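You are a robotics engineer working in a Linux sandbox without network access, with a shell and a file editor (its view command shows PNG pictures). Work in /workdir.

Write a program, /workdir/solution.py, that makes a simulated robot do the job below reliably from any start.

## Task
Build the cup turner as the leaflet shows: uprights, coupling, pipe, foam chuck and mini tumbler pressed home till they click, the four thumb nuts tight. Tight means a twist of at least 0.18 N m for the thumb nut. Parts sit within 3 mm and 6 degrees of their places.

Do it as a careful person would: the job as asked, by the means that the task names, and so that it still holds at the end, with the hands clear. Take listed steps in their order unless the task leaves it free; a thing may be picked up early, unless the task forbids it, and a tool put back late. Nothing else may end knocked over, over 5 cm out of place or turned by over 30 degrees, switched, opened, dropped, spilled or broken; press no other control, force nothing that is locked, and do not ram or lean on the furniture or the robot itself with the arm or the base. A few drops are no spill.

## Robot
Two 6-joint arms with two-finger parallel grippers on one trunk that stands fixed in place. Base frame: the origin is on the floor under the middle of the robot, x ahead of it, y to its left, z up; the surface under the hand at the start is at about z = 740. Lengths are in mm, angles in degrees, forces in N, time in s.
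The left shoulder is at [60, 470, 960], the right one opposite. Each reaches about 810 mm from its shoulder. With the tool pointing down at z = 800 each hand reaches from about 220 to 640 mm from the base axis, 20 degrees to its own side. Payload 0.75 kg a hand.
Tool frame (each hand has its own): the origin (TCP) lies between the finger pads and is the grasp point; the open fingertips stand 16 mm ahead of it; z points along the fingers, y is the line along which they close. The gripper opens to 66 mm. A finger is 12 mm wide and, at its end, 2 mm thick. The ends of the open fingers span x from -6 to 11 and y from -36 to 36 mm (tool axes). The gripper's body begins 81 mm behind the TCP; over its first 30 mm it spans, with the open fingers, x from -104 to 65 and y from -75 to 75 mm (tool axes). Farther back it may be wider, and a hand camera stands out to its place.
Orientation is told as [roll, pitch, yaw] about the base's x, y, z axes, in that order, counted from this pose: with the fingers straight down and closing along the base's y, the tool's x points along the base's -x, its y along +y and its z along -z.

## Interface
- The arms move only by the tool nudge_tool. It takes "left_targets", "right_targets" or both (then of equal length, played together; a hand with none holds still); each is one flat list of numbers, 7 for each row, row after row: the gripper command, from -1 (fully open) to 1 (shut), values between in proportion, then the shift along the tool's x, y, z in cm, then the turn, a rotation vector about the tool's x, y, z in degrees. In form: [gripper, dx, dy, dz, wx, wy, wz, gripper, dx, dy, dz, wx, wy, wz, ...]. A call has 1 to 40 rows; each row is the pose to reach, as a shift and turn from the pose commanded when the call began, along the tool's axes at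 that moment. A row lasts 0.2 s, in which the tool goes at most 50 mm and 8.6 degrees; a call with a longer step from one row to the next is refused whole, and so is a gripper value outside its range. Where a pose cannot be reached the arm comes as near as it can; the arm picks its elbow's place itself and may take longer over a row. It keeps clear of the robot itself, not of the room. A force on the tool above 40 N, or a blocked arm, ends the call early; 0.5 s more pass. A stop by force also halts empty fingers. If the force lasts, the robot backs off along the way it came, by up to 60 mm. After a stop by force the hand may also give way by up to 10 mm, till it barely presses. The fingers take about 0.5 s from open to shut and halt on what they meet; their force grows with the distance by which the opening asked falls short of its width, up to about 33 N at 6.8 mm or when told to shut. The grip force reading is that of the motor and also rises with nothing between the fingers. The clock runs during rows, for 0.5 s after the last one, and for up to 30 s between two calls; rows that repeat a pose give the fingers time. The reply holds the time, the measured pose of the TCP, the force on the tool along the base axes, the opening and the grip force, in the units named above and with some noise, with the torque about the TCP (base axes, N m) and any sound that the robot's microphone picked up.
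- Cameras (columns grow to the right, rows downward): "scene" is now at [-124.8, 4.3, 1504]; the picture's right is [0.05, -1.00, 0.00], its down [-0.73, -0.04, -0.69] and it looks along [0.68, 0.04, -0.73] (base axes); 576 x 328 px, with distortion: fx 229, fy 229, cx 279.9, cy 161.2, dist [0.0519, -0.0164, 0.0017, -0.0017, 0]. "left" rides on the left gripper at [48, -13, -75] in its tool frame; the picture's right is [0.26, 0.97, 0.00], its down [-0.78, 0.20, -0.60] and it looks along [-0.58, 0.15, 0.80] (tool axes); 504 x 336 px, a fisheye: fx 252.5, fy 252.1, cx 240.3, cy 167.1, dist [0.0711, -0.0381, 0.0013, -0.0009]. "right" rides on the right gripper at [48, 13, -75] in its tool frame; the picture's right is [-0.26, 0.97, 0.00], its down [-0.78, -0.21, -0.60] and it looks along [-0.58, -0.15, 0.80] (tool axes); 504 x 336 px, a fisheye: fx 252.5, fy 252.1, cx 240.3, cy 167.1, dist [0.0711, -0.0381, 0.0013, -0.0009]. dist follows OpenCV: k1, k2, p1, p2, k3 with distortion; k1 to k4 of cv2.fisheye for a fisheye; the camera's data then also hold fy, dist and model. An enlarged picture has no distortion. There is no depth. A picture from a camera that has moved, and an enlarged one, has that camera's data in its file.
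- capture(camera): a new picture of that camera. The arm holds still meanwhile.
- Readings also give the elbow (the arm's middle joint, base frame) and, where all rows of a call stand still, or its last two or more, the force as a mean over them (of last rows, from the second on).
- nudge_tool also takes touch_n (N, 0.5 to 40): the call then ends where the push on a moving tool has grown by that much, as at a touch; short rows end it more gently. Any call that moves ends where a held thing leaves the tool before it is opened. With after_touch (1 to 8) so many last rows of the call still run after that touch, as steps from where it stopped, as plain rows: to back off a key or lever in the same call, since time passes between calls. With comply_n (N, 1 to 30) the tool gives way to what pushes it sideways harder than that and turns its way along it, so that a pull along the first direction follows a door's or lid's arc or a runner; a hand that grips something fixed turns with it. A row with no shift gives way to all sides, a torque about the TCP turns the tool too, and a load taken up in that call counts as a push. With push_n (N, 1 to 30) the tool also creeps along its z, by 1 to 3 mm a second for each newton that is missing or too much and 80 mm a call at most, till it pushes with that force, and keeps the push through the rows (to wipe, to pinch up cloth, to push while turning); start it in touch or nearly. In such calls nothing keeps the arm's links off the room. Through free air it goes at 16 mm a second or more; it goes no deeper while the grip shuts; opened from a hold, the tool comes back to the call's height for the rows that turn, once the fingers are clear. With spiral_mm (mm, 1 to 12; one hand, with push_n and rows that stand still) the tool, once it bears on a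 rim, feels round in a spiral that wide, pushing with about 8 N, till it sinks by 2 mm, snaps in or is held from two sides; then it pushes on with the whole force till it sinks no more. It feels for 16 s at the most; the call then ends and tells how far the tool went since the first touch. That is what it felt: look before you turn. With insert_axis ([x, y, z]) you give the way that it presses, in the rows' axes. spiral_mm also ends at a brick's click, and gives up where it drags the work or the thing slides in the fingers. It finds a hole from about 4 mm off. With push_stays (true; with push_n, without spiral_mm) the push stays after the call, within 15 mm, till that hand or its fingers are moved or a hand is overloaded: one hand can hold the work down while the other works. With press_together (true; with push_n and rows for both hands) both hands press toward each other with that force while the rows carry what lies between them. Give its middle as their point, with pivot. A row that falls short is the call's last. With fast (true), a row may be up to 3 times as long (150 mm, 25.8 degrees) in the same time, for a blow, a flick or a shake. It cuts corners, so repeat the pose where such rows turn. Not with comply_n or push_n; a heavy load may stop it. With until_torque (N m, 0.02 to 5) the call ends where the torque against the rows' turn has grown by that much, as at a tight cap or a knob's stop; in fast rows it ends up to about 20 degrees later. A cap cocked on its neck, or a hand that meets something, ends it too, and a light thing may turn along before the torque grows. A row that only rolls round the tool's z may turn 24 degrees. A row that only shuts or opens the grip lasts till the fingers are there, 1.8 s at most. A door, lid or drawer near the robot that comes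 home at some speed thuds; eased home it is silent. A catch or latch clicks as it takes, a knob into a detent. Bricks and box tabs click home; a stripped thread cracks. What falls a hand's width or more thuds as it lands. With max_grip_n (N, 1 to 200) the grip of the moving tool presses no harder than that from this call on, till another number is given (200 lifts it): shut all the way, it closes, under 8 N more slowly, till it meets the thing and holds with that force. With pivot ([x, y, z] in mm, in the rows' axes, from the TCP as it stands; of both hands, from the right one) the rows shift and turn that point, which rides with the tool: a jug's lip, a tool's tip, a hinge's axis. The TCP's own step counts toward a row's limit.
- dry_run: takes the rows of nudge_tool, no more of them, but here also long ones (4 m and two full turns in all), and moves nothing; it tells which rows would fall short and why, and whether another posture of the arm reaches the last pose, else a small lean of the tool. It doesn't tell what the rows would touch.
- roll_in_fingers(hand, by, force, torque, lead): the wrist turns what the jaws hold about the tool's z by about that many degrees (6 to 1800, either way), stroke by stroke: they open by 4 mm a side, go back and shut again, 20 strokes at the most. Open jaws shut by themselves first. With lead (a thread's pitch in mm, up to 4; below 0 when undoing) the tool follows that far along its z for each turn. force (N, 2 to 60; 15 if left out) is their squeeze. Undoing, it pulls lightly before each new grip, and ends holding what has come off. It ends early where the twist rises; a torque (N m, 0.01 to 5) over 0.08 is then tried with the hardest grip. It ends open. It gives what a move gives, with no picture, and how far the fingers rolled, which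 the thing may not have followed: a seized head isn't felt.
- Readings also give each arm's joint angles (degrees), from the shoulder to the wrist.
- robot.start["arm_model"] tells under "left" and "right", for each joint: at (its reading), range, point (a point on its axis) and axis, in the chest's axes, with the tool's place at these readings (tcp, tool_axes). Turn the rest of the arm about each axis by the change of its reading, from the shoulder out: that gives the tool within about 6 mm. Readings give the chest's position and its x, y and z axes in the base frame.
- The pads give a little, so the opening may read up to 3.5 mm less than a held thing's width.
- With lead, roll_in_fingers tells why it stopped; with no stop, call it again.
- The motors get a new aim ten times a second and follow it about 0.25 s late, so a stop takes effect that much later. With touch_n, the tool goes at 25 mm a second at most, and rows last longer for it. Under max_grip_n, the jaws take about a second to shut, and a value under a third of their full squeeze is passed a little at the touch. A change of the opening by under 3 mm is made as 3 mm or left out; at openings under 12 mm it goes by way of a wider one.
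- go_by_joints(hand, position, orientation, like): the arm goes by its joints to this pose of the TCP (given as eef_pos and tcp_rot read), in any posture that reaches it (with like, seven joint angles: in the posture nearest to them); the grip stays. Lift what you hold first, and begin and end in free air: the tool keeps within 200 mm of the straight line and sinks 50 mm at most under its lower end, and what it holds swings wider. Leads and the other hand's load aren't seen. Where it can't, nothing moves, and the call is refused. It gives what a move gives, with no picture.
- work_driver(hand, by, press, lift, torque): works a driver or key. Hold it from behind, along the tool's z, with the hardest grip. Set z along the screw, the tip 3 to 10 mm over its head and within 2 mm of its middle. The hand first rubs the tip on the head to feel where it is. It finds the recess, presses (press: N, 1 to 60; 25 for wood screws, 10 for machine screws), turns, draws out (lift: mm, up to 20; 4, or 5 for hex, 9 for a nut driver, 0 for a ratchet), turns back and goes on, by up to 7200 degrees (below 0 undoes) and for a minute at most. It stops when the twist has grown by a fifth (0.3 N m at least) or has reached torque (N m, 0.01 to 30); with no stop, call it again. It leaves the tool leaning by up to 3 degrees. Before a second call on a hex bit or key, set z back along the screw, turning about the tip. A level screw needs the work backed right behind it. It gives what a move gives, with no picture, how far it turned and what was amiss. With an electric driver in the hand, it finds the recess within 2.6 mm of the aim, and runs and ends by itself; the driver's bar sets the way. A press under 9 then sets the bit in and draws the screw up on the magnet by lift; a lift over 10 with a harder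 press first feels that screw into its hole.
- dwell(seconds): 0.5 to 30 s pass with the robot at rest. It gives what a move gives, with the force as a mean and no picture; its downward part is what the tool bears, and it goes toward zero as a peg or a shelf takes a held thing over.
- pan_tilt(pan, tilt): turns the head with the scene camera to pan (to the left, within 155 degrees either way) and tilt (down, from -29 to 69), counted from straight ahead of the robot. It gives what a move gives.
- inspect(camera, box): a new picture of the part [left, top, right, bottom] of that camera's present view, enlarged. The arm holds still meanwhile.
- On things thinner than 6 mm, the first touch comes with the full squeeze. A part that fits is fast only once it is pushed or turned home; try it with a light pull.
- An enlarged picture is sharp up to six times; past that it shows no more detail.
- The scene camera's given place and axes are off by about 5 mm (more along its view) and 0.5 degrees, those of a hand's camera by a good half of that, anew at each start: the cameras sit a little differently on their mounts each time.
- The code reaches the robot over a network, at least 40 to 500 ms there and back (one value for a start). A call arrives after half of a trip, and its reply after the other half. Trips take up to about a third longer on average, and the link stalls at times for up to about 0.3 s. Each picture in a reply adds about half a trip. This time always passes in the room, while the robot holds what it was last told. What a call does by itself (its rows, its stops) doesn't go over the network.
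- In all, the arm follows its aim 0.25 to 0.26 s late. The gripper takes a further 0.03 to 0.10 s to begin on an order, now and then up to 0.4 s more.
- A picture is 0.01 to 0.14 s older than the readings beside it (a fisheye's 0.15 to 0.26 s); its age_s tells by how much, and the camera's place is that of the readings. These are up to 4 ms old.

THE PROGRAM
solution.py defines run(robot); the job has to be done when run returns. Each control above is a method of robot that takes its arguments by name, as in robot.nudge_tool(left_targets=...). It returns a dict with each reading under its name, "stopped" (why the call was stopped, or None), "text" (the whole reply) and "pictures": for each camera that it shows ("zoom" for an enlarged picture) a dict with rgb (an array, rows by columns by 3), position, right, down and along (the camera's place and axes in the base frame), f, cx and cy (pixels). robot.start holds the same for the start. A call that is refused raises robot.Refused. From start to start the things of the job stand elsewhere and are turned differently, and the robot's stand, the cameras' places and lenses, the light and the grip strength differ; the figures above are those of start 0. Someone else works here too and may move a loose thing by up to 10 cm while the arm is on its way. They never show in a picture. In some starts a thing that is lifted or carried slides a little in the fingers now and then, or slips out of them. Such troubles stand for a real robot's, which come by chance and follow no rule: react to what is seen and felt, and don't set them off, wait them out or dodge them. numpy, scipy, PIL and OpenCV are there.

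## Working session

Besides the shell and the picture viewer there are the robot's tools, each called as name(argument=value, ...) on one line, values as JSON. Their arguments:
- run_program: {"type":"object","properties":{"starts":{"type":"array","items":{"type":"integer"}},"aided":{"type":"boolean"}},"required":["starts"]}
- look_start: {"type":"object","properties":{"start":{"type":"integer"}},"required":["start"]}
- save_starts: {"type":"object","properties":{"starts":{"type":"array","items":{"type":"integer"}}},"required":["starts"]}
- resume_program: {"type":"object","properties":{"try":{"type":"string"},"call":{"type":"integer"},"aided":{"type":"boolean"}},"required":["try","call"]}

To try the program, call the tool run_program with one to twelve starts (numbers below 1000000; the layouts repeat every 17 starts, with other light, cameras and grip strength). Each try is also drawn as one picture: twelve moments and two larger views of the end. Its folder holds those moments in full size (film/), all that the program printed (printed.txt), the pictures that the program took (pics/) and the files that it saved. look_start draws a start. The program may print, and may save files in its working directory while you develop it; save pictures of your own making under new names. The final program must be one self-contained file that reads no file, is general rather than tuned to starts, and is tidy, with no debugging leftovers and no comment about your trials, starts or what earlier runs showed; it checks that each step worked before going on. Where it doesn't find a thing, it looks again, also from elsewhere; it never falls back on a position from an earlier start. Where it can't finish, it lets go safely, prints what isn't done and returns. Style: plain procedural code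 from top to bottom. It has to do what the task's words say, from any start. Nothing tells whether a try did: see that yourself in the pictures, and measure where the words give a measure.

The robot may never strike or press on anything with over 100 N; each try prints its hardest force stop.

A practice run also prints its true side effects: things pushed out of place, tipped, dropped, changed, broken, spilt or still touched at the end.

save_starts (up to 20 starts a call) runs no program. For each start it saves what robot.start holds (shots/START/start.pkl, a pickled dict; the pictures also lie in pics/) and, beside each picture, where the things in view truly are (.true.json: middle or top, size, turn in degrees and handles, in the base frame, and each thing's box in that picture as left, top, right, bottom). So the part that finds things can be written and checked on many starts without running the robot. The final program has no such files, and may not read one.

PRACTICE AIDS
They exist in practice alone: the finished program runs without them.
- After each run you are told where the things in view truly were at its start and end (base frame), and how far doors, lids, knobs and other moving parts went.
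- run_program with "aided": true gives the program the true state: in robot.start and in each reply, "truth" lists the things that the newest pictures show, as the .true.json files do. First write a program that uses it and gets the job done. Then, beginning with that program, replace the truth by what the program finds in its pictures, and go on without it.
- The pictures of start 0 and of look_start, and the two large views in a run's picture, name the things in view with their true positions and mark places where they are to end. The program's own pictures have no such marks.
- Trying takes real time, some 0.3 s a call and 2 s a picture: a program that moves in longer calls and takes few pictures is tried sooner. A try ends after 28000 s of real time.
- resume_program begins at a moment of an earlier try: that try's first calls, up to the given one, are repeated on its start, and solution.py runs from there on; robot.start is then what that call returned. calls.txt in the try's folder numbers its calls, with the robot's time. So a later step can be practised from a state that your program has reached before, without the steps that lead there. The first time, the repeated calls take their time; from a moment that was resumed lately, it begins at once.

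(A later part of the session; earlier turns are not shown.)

View /tmp/m.png

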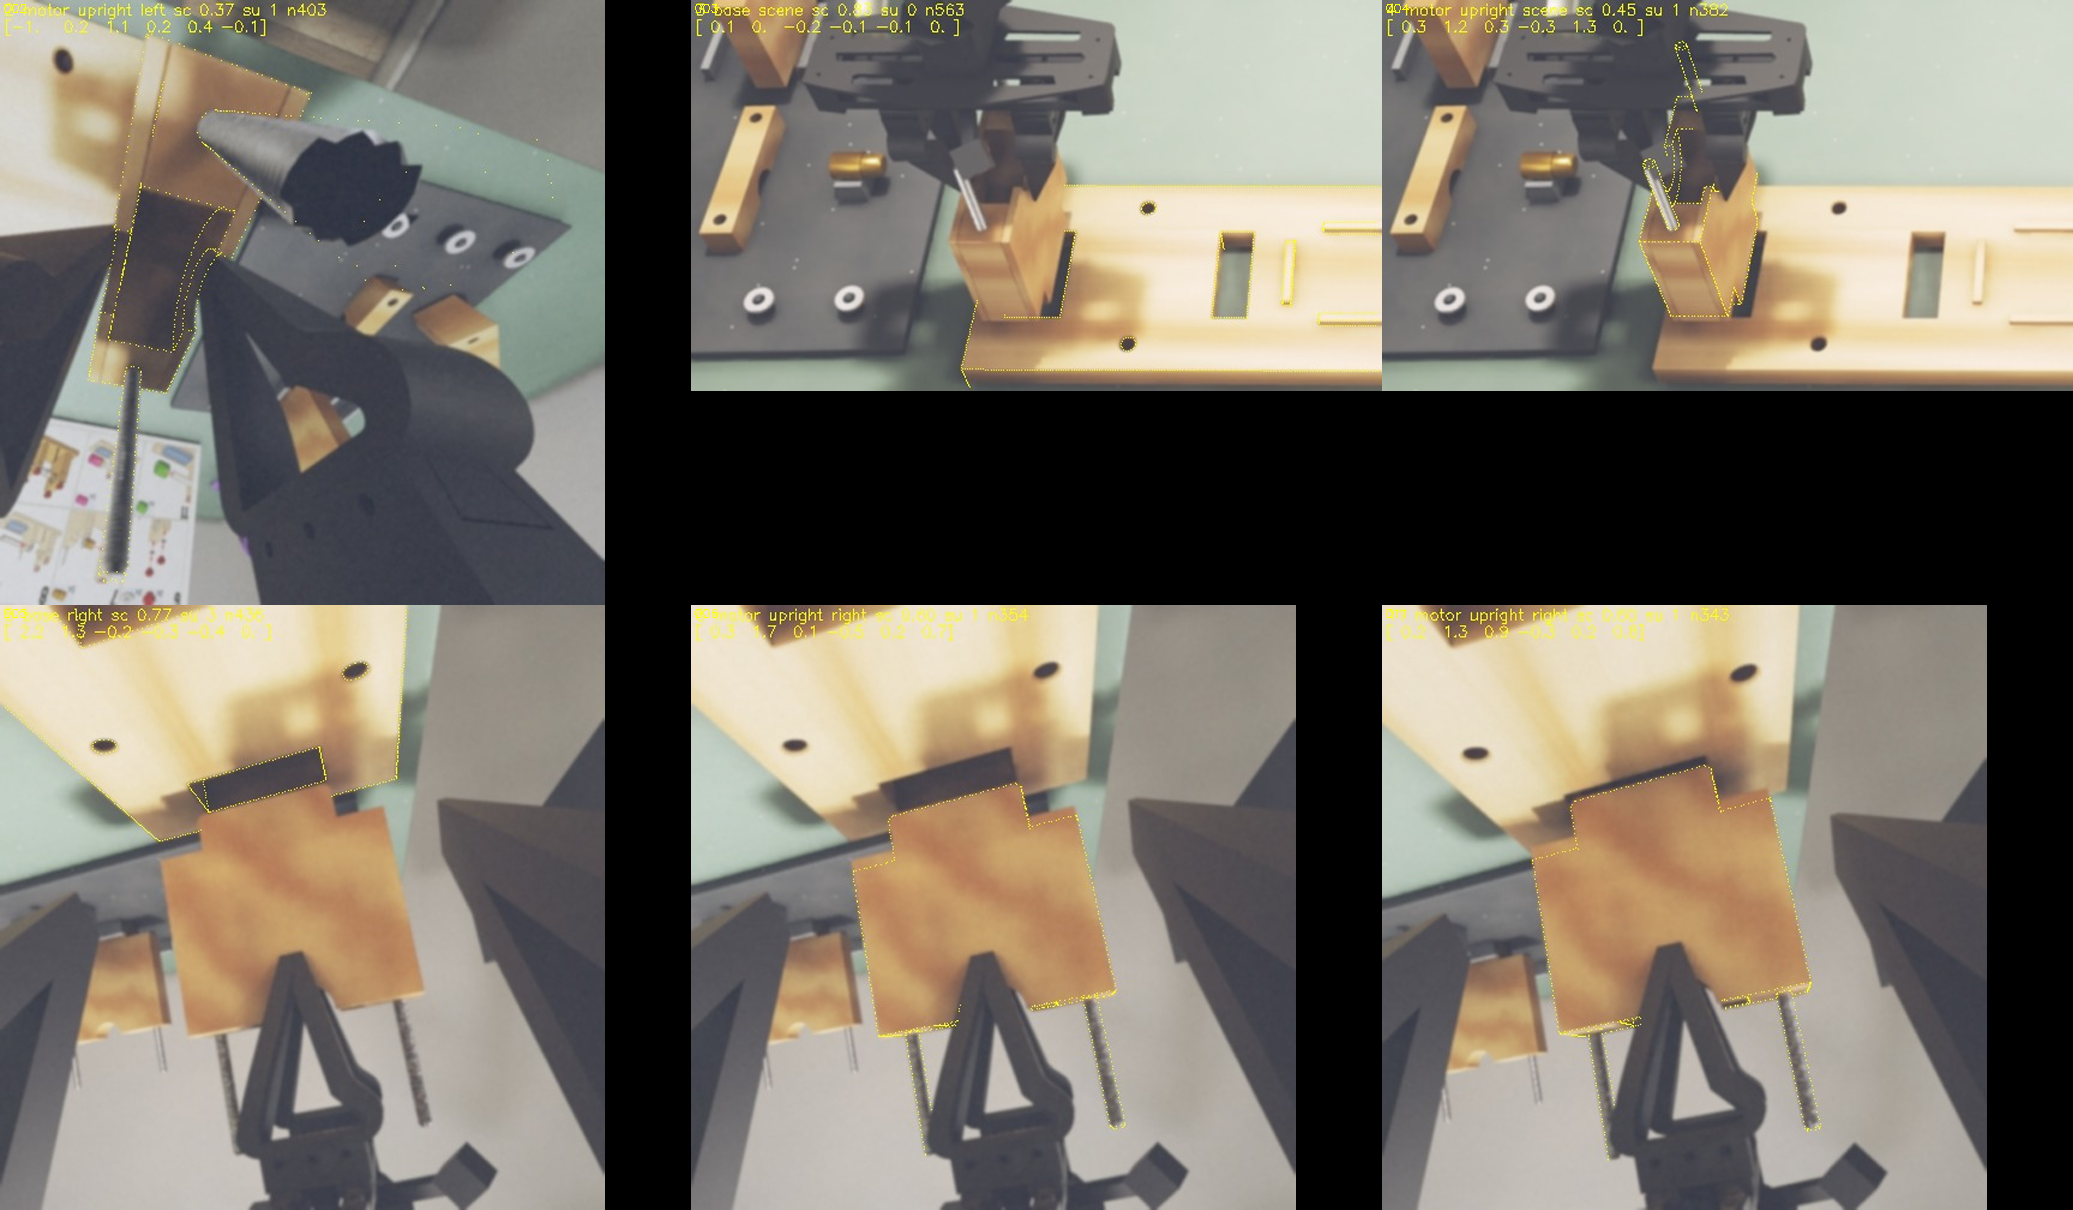

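```bash
cd /workdir; ls; wc -l src/*.py dev.py
```

```text
__pycache__
build.sh
core.py
core0.py
dev.py
lib0.py
pics
runs
shots
solution.py
src
start0
tools
   99 src/a_head.py
  153 src/b_solids.py
  119 src/c_parts.py
  137 src/d_vision.py
  190 src/e_arms.py
  141 src/f_paths.py
  179 src/g_look.py
  143 src/h_survey.py
  172 src/i_grips.py
  147 src/j_handle.py
   67 dev.py
 1547 total
```

```bash
cd /workdir; cat src/a_head.py src/b_solids.py src/c_parts.py
```

```text
"""Builds the cup turner in the order of its leaflet.

Lengths are in mm and angles in degrees. A pose is a 4 x 4 matrix; most helpers also take stacks of poses.
Every part has a solid model, whose edges are fitted to enlarged pictures to tell where the part is.
"""
import itertools

import cv2
import numpy as np
from scipy.spatial import ConvexHull
from scipy.spatial.transform import Rotation

X, Y, Z = np.eye(3)
HANDS = ("left", "right")

world = {}      # the robot, the table, the cameras' data and the list of things
arms = {}       # for each hand: its calibration, its last command and reading, and what it holds


class Setback(Exception):
    """A step did not go as planned."""


# ---------------------------------------------------------------- poses

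def norm(v):
    return np.linalg.norm(v, axis=-1)


def unit(v):
    return v / (norm(v)[..., None] + 1e-12)


def pose(rotation=np.eye(3), position=(0, 0, 0)):
    T = np.zeros(np.broadcast_shapes(np.shape(rotation)[:-2], np.shape(position)[:-1]) + (4, 4))
    T[..., :3, :3], T[..., :3, 3], T[..., 3, 3] = rotation, position, 1
    return T


def shift(*offset):
    return pose(position=offset[0] if len(offset) == 1 else offset)


def spin(axis, degrees):
    """The rotation matrices for one angle or many."""
    return Rotation.from_rotvec(np.multiply.outer(degrees, unit(np.asarray(axis, float))), degrees=True).as_matrix()


def turn(axis, degrees, centre=(0, 0, 0)):
    R = spin(axis, degrees)
    return pose(R, centre - R @ centre)


def inverse(T):
    return np.linalg.inv(T)


def apply(T, points):
    points = np.asarray(points, float)
    if points.ndim == 1:
        return T[..., :3, :3] @ points + T[..., :3, 3]
    return points @ np.swapaxes(T[..., :3, :3], -1, -2) + T[..., None, :3, 3]


def from_vector(v):
    """The pose of a shift v[:3] and a rotation vector v[3:]."""
    return pose(Rotation.from_rotvec(v[..., 3:], degrees=True).as_matrix(), v[..., :3])


def to_vector(T):
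    return np.concatenate([T[..., :3, 3], Rotation.from_matrix(T[..., :3, :3]).as_rotvec(degrees=True)], -1)


def moved(T, pivot, step):
    """Pose T after a shift step[:3] and a turn step[3:] about the pivot."""
    return shift(pivot) @ from_vector(step) @ shift(-pivot) @ T


def step_between(A, B, point):
    """The step that takes pose A to pose B, counted at a point of the moving frame."""
    return np.r_[apply(B, point) - apply(A, point), to_vector(B @ inverse(A))[3:]]


def angle_between(a, b):
    return np.degrees(np.arccos(np.clip((unit(a) * unit(b)).sum(-1), -1, 1)))


def aligning(a, b, centre=(0, 0, 0)):
    """The shortest turn about centre that takes direction a to direction b."""
    axis = np.cross(a, b)
    return turn(axis if norm(axis) > 1e-6 else np.cross(a, Y if abs(a[1]) < 0.9 else X), angle_between(a, b), centre)


def heading(T):
    return np.degrees(np.arctan2(T[..., 1, 0], T[..., 0, 0]))


def wrapped(degrees):
    return (degrees + 180) % 360 - 180

# ---------------------------------------------------------------- solid models

CELL = 0.2
AXES = {"x": [1, 2, 0], "y": [2, 0, 1], "z": [0, 1, 2]}


def distance_field(outline):
    corner = outline.min(0) - 10
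    size = np.ceil((outline.max(0) + 10 - corner) / CELL).astype(int)
    inside = np.zeros(size[::-1], np.uint8)
    cv2.fillPoly(inside, [np.round((outline - corner) / CELL * 16).astype(np.int32)], 1, shift=4)
    field = cv2.distanceTransform(1 - inside, cv2.DIST_L2, 5) - cv2.distanceTransform(inside, cv2.DIST_L2, 5)
    return corner, (field + inside) * CELL


def prism(axis, outline, low, high, cut=False):
    """An outline drawn across an axis (y-z for x, z-x for y, x-y for z), reaching from low to high along it."""
    outline = np.array(outline, float)
    rings = np.stack([np.c_[outline, np.full(len(outline), float(h))] for h in (low, high)])
    return dict(order=AXES[axis], centre=None, span=(low, high), field=distance_field(outline), rings=rings, cut=cut)


def lathe(axis, profile, centre=(0, 0)):
    """A body of revolution; its profile lists (place along the axis, radius)."""
    profile = np.array(profile, float)
    rings = np.stack([np.c_[arc(centre, r, 0, 352.5, 48), np.full(48, h)] for h, r in profile])
    outline = np.r_[profile, profile[::-1] * [1, -1]]
    return dict(order=AXES[axis], centre=np.array(centre, float), field=distance_field(outline), rings=rings, cut=False)


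def wedge(near, far):
    """A convex body between two matching rings of corners."""
    rings = np.array([near, far], float)
    return dict(order=AXES["z"], planes=ConvexHull(rings.reshape(-1, 3)).equations, rings=rings, cut=False)


def box(x, y, z, cut=False):
    return prism("z", [(x[0], y[0]), (x[1], y[0]), (x[1], y[1]), (x[0], y[1])], *z, cut)


def rod(axis, radius, low, high, centre=(0, 0), cut=False):
    return prism(axis, arc(centre, radius, 0, 352.5, 48), low, high, cut)


def arc(centre, radius, first, last, count=17):
    a = np.radians(np.linspace(first, last, count))
    return np.c_[np.cos(a), np.sin(a)] * radius + centre


def rounded(half_x, half_y, radius):
    signs = [(1, 1), (-1, 1), (-1, -1), (1, -1)]
    return np.vstack([arc(np.multiply(s, (half_x - radius, half_y - radius)), radius, 90 * k, 90 * k + 90, 7)
                      for k, s in enumerate(signs)])


def piece_distance(piece, points):
    if "planes" in piece:
        return (points @ piece["planes"][:, :3].T + piece["planes"][:, 3]).max(-1)
    a, b, c = (points[..., k] for k in piece["order"])
    if piece["centre"] is not None:
        a, b = c, np.hypot(a - piece["centre"][0], b - piece["centre"][1])
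    corner, field = piece["field"]
    a, b = (a - corner[0]) / CELL, (b - corner[1]) / CELL
    i, j = np.clip(a, 0, field.shape[1] - 1), np.clip(b, 0, field.shape[0] - 1)
    d = field[(j + 0.5).astype(int), (i + 0.5).astype(int)] + CELL * np.hypot(a - i, b - j)
    if piece["centre"] is not None:
        return d
    beyond = np.maximum(piece["span"][0] - c, c - piece["span"][1])
    return np.where(np.minimum(d, beyond) > 0, np.hypot(d, beyond), np.maximum(d, beyond))


def distance(model, points):
    """Signed distance of points, given in the model's frame, from its surface."""
    total = np.full(points.shape[:-1], 1e3)
    for piece in model["pieces"]:
        d = piece_distance(piece, points)
        total = np.maximum(total, -d) if piece["cut"] else np.minimum(total, d)
    return total


def piece_edges(piece, step):
    """Points along the edges of a piece's mesh: place, direction and the normals of the two faces that meet there."""
    ring = piece["rings"][..., np.argsort(piece["order"])]
    onward = np.roll(ring, -1, 1)
    faces = unit(np.cross(onward[1:] - ring[:-1], ring[1:] - onward[:-1]))
    cap = unit(np.cross(ring[0], onward[0]).sum(0)) * np.ones_like(ring[:1])
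    capped = np.r_[cap, -faces, -cap]
    lines = [(ring, onward, capped[:-1], capped[1:]), (ring[:-1], ring[1:], faces, np.roll(faces, 1, 1))]
    first, last, left, right = (np.concatenate([line[k].reshape(-1, 3) for line in lines]) for k in range(4))
    length = norm(last - first)
    ends = np.cumsum(length)
    places = np.arange(step / 2, ends[-1], step)
    k = np.searchsorted(ends, places)
    points = last[k] + (first - last)[k] * ((ends[k] - places) / length[k])[:, None]
    return points, unit(last - first)[k], left[k], right[k]


def with_bounds(model, points):
    low, high = points.min(0), points.max(0)
    return dict(model, low=low, high=high, middle=(low + high) / 2, radius=norm(high - low) / 2,
                corners=np.array(list(itertools.product(*zip(low, high)))))


def solid(pieces, step=1.0, shown=lambda points: True):
    """A model made of pieces that are added or cut away in turn; shown picks the edges that pictures show well."""
    for piece in pieces:
        if piece["cut"]:
            beyond = (piece["rings"] + [[-0.5 * Z], [0.5 * Z]])[..., np.argsort(piece["order"])]
            mouths = np.median(distance(dict(pieces=pieces[:1]), beyond), 1) > 0
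            piece["span"] = piece["span"] + mouths * np.array([-30, 30])
    edges = [piece_edges(piece, step) for piece in pieces]
    points, along, left, right = (np.concatenate(column) for column in zip(*edges))
    circle = arc((0, 0), 0.7, 11.25, 348.75, 16)
    around = points[:, None] + circle[:, :1] * left[:, None] + circle[:, 1:] * np.cross(along, left)[:, None]
    filled = (distance(dict(pieces=pieces), around) < 0).mean(1)
    sharp = (left * right).sum(1) < 0.85
    square = (left * right).sum(1) < 0.3
    cut = np.concatenate([np.full(len(e[0]), piece["cut"]) for e, piece in zip(edges, pieces)])
    real = (filled > 0.05) & (filled < 0.95) & ~(square & (np.abs(filled - 0.5) < 0.1)) & (sharp | ~cut)
    k = real & shown(points)
    return with_bounds(dict(pieces=pieces, points=points[k], along=along[k], left=left[k], right=right[k], sharp=sharp[k],
                            length=np.full(k.sum(), step), hull=points[real][ConvexHull(points[real]).vertices]), points[real])


def group(members):
    """One model for several (model, pose) that move together."""
    model = dict(members=members)
    for key in ("points", "hull"):
        model[key] = np.concatenate([apply(T, m[key]) for m, T in members])
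    for key in ("along", "left", "right"):
        model[key] = np.concatenate([m[key] @ T[:3, :3].T for m, T in members])
    for key in ("sharp", "length"):
        model[key] = np.concatenate([m[key] for m, _ in members])
    return with_bounds(model, model["hull"])


def hidden_by(model, place, points, eye, fringe=-0.3):
    """Which points a model at a place hides from the eye; a fringe widens it."""
    if "members" in model:
        return np.any([hidden_by(m, place @ T, points, eye, fringe) for m, T in model["members"]], 0)
    points, eye = apply(inverse(place), points), apply(inverse(place), eye)
    way = eye - points
    way[np.abs(way) < 1e-6] = 1e-6
    a, b = (model["low"] - 1 - points) / way, (model["high"] + 1 - points) / way
    enter = np.maximum(np.minimum(a, b).max(1), 0.8 / norm(way))
    leave = np.minimum(np.maximum(a, b).min(1), 1)
    hidden = leave > enter
    if hidden.any():
        shares = enter[hidden, None] + (leave - enter)[hidden, None] * np.linspace(0, 1, 30) ** 1.5
        samples = points[hidden, None] + shares[..., None] * way[hidden, None]
        hidden[hidden] = distance(model, samples).min(1) < fringe
    return hidden


# ---------------------------------------------------------------- the parts

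BASE_TOP, AXIS_HEIGHT, TENON, STUD_Y = 21.5, 74.0, 20.5, 40.0
MOTOR_X, PIPE_X, PAN_X, PEG_X, PEG_Y = -125.0, -8.0, 85.0, -65.5, 48.0
SIDES = (1, -1)


def off_the_ground(points):
    return points[:, 2] > 0.5


def base_model():
    pieces = [box((-160, 160), (-65, 65), (0, BASE_TOP))]
    pieces += [box((x - half, x + half), (-30.35, 30.35), (0, BASE_TOP), True) for x, half in ((MOTOR_X, 16.4), (PIPE_X, 10.4))]
    for s in SIDES:
        pieces += [rod("z", 4.4, 4, BASE_TOP, (PEG_X, s * PEG_Y), True),
                   box(sorted((PAN_X + s * 56.8, PAN_X + s * 61.8)), (-21.6, 21.6), (BASE_TOP, 26)),
                   box((PAN_X - 39.6, PAN_X + 39.6), sorted((s * 30, s * 35)), (BASE_TOP, 26))]
    return solid(pieces, 1.5, off_the_ground)


def upright_model(layers, height):
    """An upright of layers (from x, to x, the groove's radius), with two studs."""
    side = np.array([(28, -TENON), (30, 2 - TENON), (30, 0), (50, 0), (50, AXIS_HEIGHT)])
    pieces = [prism("x", np.r_[side, arc((0, AXIS_HEIGHT), groove, 0, -180), side[::-1] * [-1, 1]], low, high) for low, high, groove in layers]
    top = height - TENON
    return solid(pieces + [lathe("z", [(AXIS_HEIGHT, 3), (top - 1, 3), (top, 2.2)], (0, s * STUD_Y)) for s in SIDES])


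def clamp_model(half, height, groove):
    outline = np.r_[[(50, 0), (50, height), (-50, height), (-50, 0)], arc((0, 0), groove, 180, 0)]
    return solid([prism("x", outline, -half, half)] + [rod("z", 3.75, 0, height, (0, s * STUD_Y), True) for s in SIDES])


def nut_model():
    star = arc((0, 0), 1, 0, 355, 72) * (14.25 + 1.25 * np.cos(np.radians(30 * np.arange(72))))[:, None]
    return solid([prism("z", star, 7.6, 16), rod("z", 8, 0, 7.6), rod("z", 3.15, 0, 16, cut=True)], 0.5)


def round_model(profile, bore=None, step=1.0):
    """A part that is round about z; a bore (radius, depth) opens at z = 0."""
    return solid([lathe("z", profile)] + ([rod("z", bore[0], 0, bore[1], cut=True)] if bore else []), step)


def tray_model(holders):
    pieces = [prism("z", rounded(115, 150, 2), 0, 9)]
    pieces += [box((x - a, x + a), (y - b, y + b), (9, height)) for x, y, a, b, height in holders]
    return solid(pieces, 3, lambda points: (points[:, 2] > 8) & (np.abs(points[:, :2] / [113, 148]).max(1) > 1))


MODELS = {
    "leaflet": solid([prism("y", [(0, 0), (262, 152), (0, 250)], -212, 212)], 4, lambda points: points[:, 0] < 0.6 * points[:, 2] + 2),
    "base": base_model(),
    "cord peg": round_model([(0, 3), (1, 4), (69, 4), (70, 3)]),
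    "drip pan": solid([prism("z", rounded(55, 28, 5), 0, 18), prism("z", rounded(53, 26, 3), 2, 18, True)]),
    "motor upright": upright_model([(-16, -11.7, 14.1), (-11.7, 11.7, 25.7), (11.7, 16, 14.1)], 149),
    "pipe upright": upright_model([(-10, 10, 11.2)], 135),
    "motor": round_model([(0, 23.4), (1.6, 25), (20.4, 25), (22, 23.4), (22, 4.9), (29, 4.9), (29, 3.45), (41, 3.45), (42, 2.5)]),
    "motor clamp": clamp_model(16, 36, 25.5),
    "pipe clamp": clamp_model(10, 22, 11.2),
    "washer": round_model([(0, 8.2), (3, 8.2)], (3.85, 3), 0.4),
    "thumb nut": nut_model(),
    "coupling": round_model([(0, 9), (20, 9), (20, 7.55), (30, 7.55), (32, 6.3)], (4.2, 14), 0.5),
    "pipe": round_model([(0, 13.3), (19.5, 13.3), (19.5, 10.7), (185, 10.7), (186, 9.7)], (8, 186), 1.5),
    "foam chuck": round_model([(0, 22), (38, 22), (44, 18.6)], (12, 36)),
    "tumbler": round_model([(0, 26), (77, 26), (80, 23)], (23, 76)),
    "left tray": tray_model([(x, 89, 3, 30, 23) for x in (-100, -60, -22, 6)] + [(69, 89, 10, 30, 25), (64, -31, 8, 13, 27)]),
    "right tray": tray_model([(74, -50, 34, 13, 21)] + [(x, -120, 6, 6, 14) for x in (-81, -27, 27, 81)]
                             + [(x, 38, 3, 28, 26) for x in (-86, -62, 18, 77)] + [(x, 116, 3, 15, 27) for x in (-65, 63)]),
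}

# How many turns about its z leave a part as it was.
ROUND = 24
SYMMETRY = {"left tray": 2, "right tray": 2, "drip pan": 2, "motor upright": 2, "pipe upright": 2, "motor clamp": 2, "pipe clamp": 2,
            "thumb nut": 6, **dict.fromkeys(("cord peg", "motor", "washer", "coupling", "pipe", "foam chuck", "tumbler"), ROUND)}

# The ways a part can lie: which of its directions is up.
UPRIGHT, INVERTED, ON_FACE, ON_EDGE = (0, 0, 1), (0, 0, -1), (1, 0, 0), (0, 1, 0)
RESTS = {
    **dict.fromkeys(("leaflet", "base", "left tray", "right tray", "washer"), [UPRIGHT]),
    **dict.fromkeys(("motor upright", "pipe upright"), [UPRIGHT, ON_FACE, ON_EDGE]),
    **dict.fromkeys(("motor clamp", "pipe clamp"), [UPRIGHT, INVERTED, ON_FACE, ON_EDGE]),
    **dict.fromkeys(("coupling", "foam chuck", "tumbler"), [ON_FACE, UPRIGHT, INVERTED]),
    "drip pan": [UPRIGHT, INVERTED, ON_EDGE, ON_FACE], "cord peg": [ON_FACE], "pipe": [(1, 0, 0.015)],
    "motor": [ON_FACE, UPRIGHT, (0.69, 0, -0.72)], "thumb nut": [UPRIGHT, INVERTED, ON_EDGE, (0, 0.81, 0.59)],
}

LYING = turn(Y, 90)

# Where the parts are kept, in their tray's frame.
TRAYS = {
    "left tray": [("motor upright", shift(-80, 89, 9 + TENON)), ("pipe upright", shift(-8, 89, 9 + TENON)),
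                  ("motor", shift(48, 89, 37) @ LYING), ("coupling", shift(52, -31, 30) @ LYING),
                  ("motor clamp", shift(-80, -31, 9)), ("pipe clamp", shift(-8, -31, 9))]
                 + [("washer", shift(x, -123, 19)) for x in (-81, -27, 27, 81)],
    "right tray": [("drip pan", shift(-50, -50, 9)), ("foam chuck", shift(-95, 38, 35) @ LYING),
                   ("tumbler", shift(7, 38, 39) @ LYING), ("pipe", shift(-96, 116, 32) @ LYING)]
                  + [("cord peg", shift(x, -50, 11)) for x in (56, 92)]
                  + [("thumb nut", shift(x, -120, 14)) for x in (-81, -27, 27, 81)],
}

FINGER_X, FINGER_TIP = 3.0, 16.0


def finger_section(side, back):
    """The corners of a shut finger's cross-section, some way back from its tip."""
    inner, outer = (4.73 + 0.36 * back, 0.1 + 0.099 * back), (4.73 + 0.208 * back, 2.5 + 0.421 * back)
    corners = [(FINGER_X + s * half, side * y, FINGER_TIP - back) for s, (half, y) in ((-1, inner), (1, inner), (1, outer), (-1, outer))]
    return corners[::-side]


FINGERS = [solid([wedge(finger_section(s, 0), finger_section(s, 60)), box((-25, 31), sorted((6 * s, 32 * s)), (-75, -42))],
                 0.5, lambda points: points[:, 2] > -25) for s in SIDES]


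def fingers(opening):
    return group([(model, shift(0, s * opening / 2, 0)) for model, s in zip(FINGERS, SIDES)])
```

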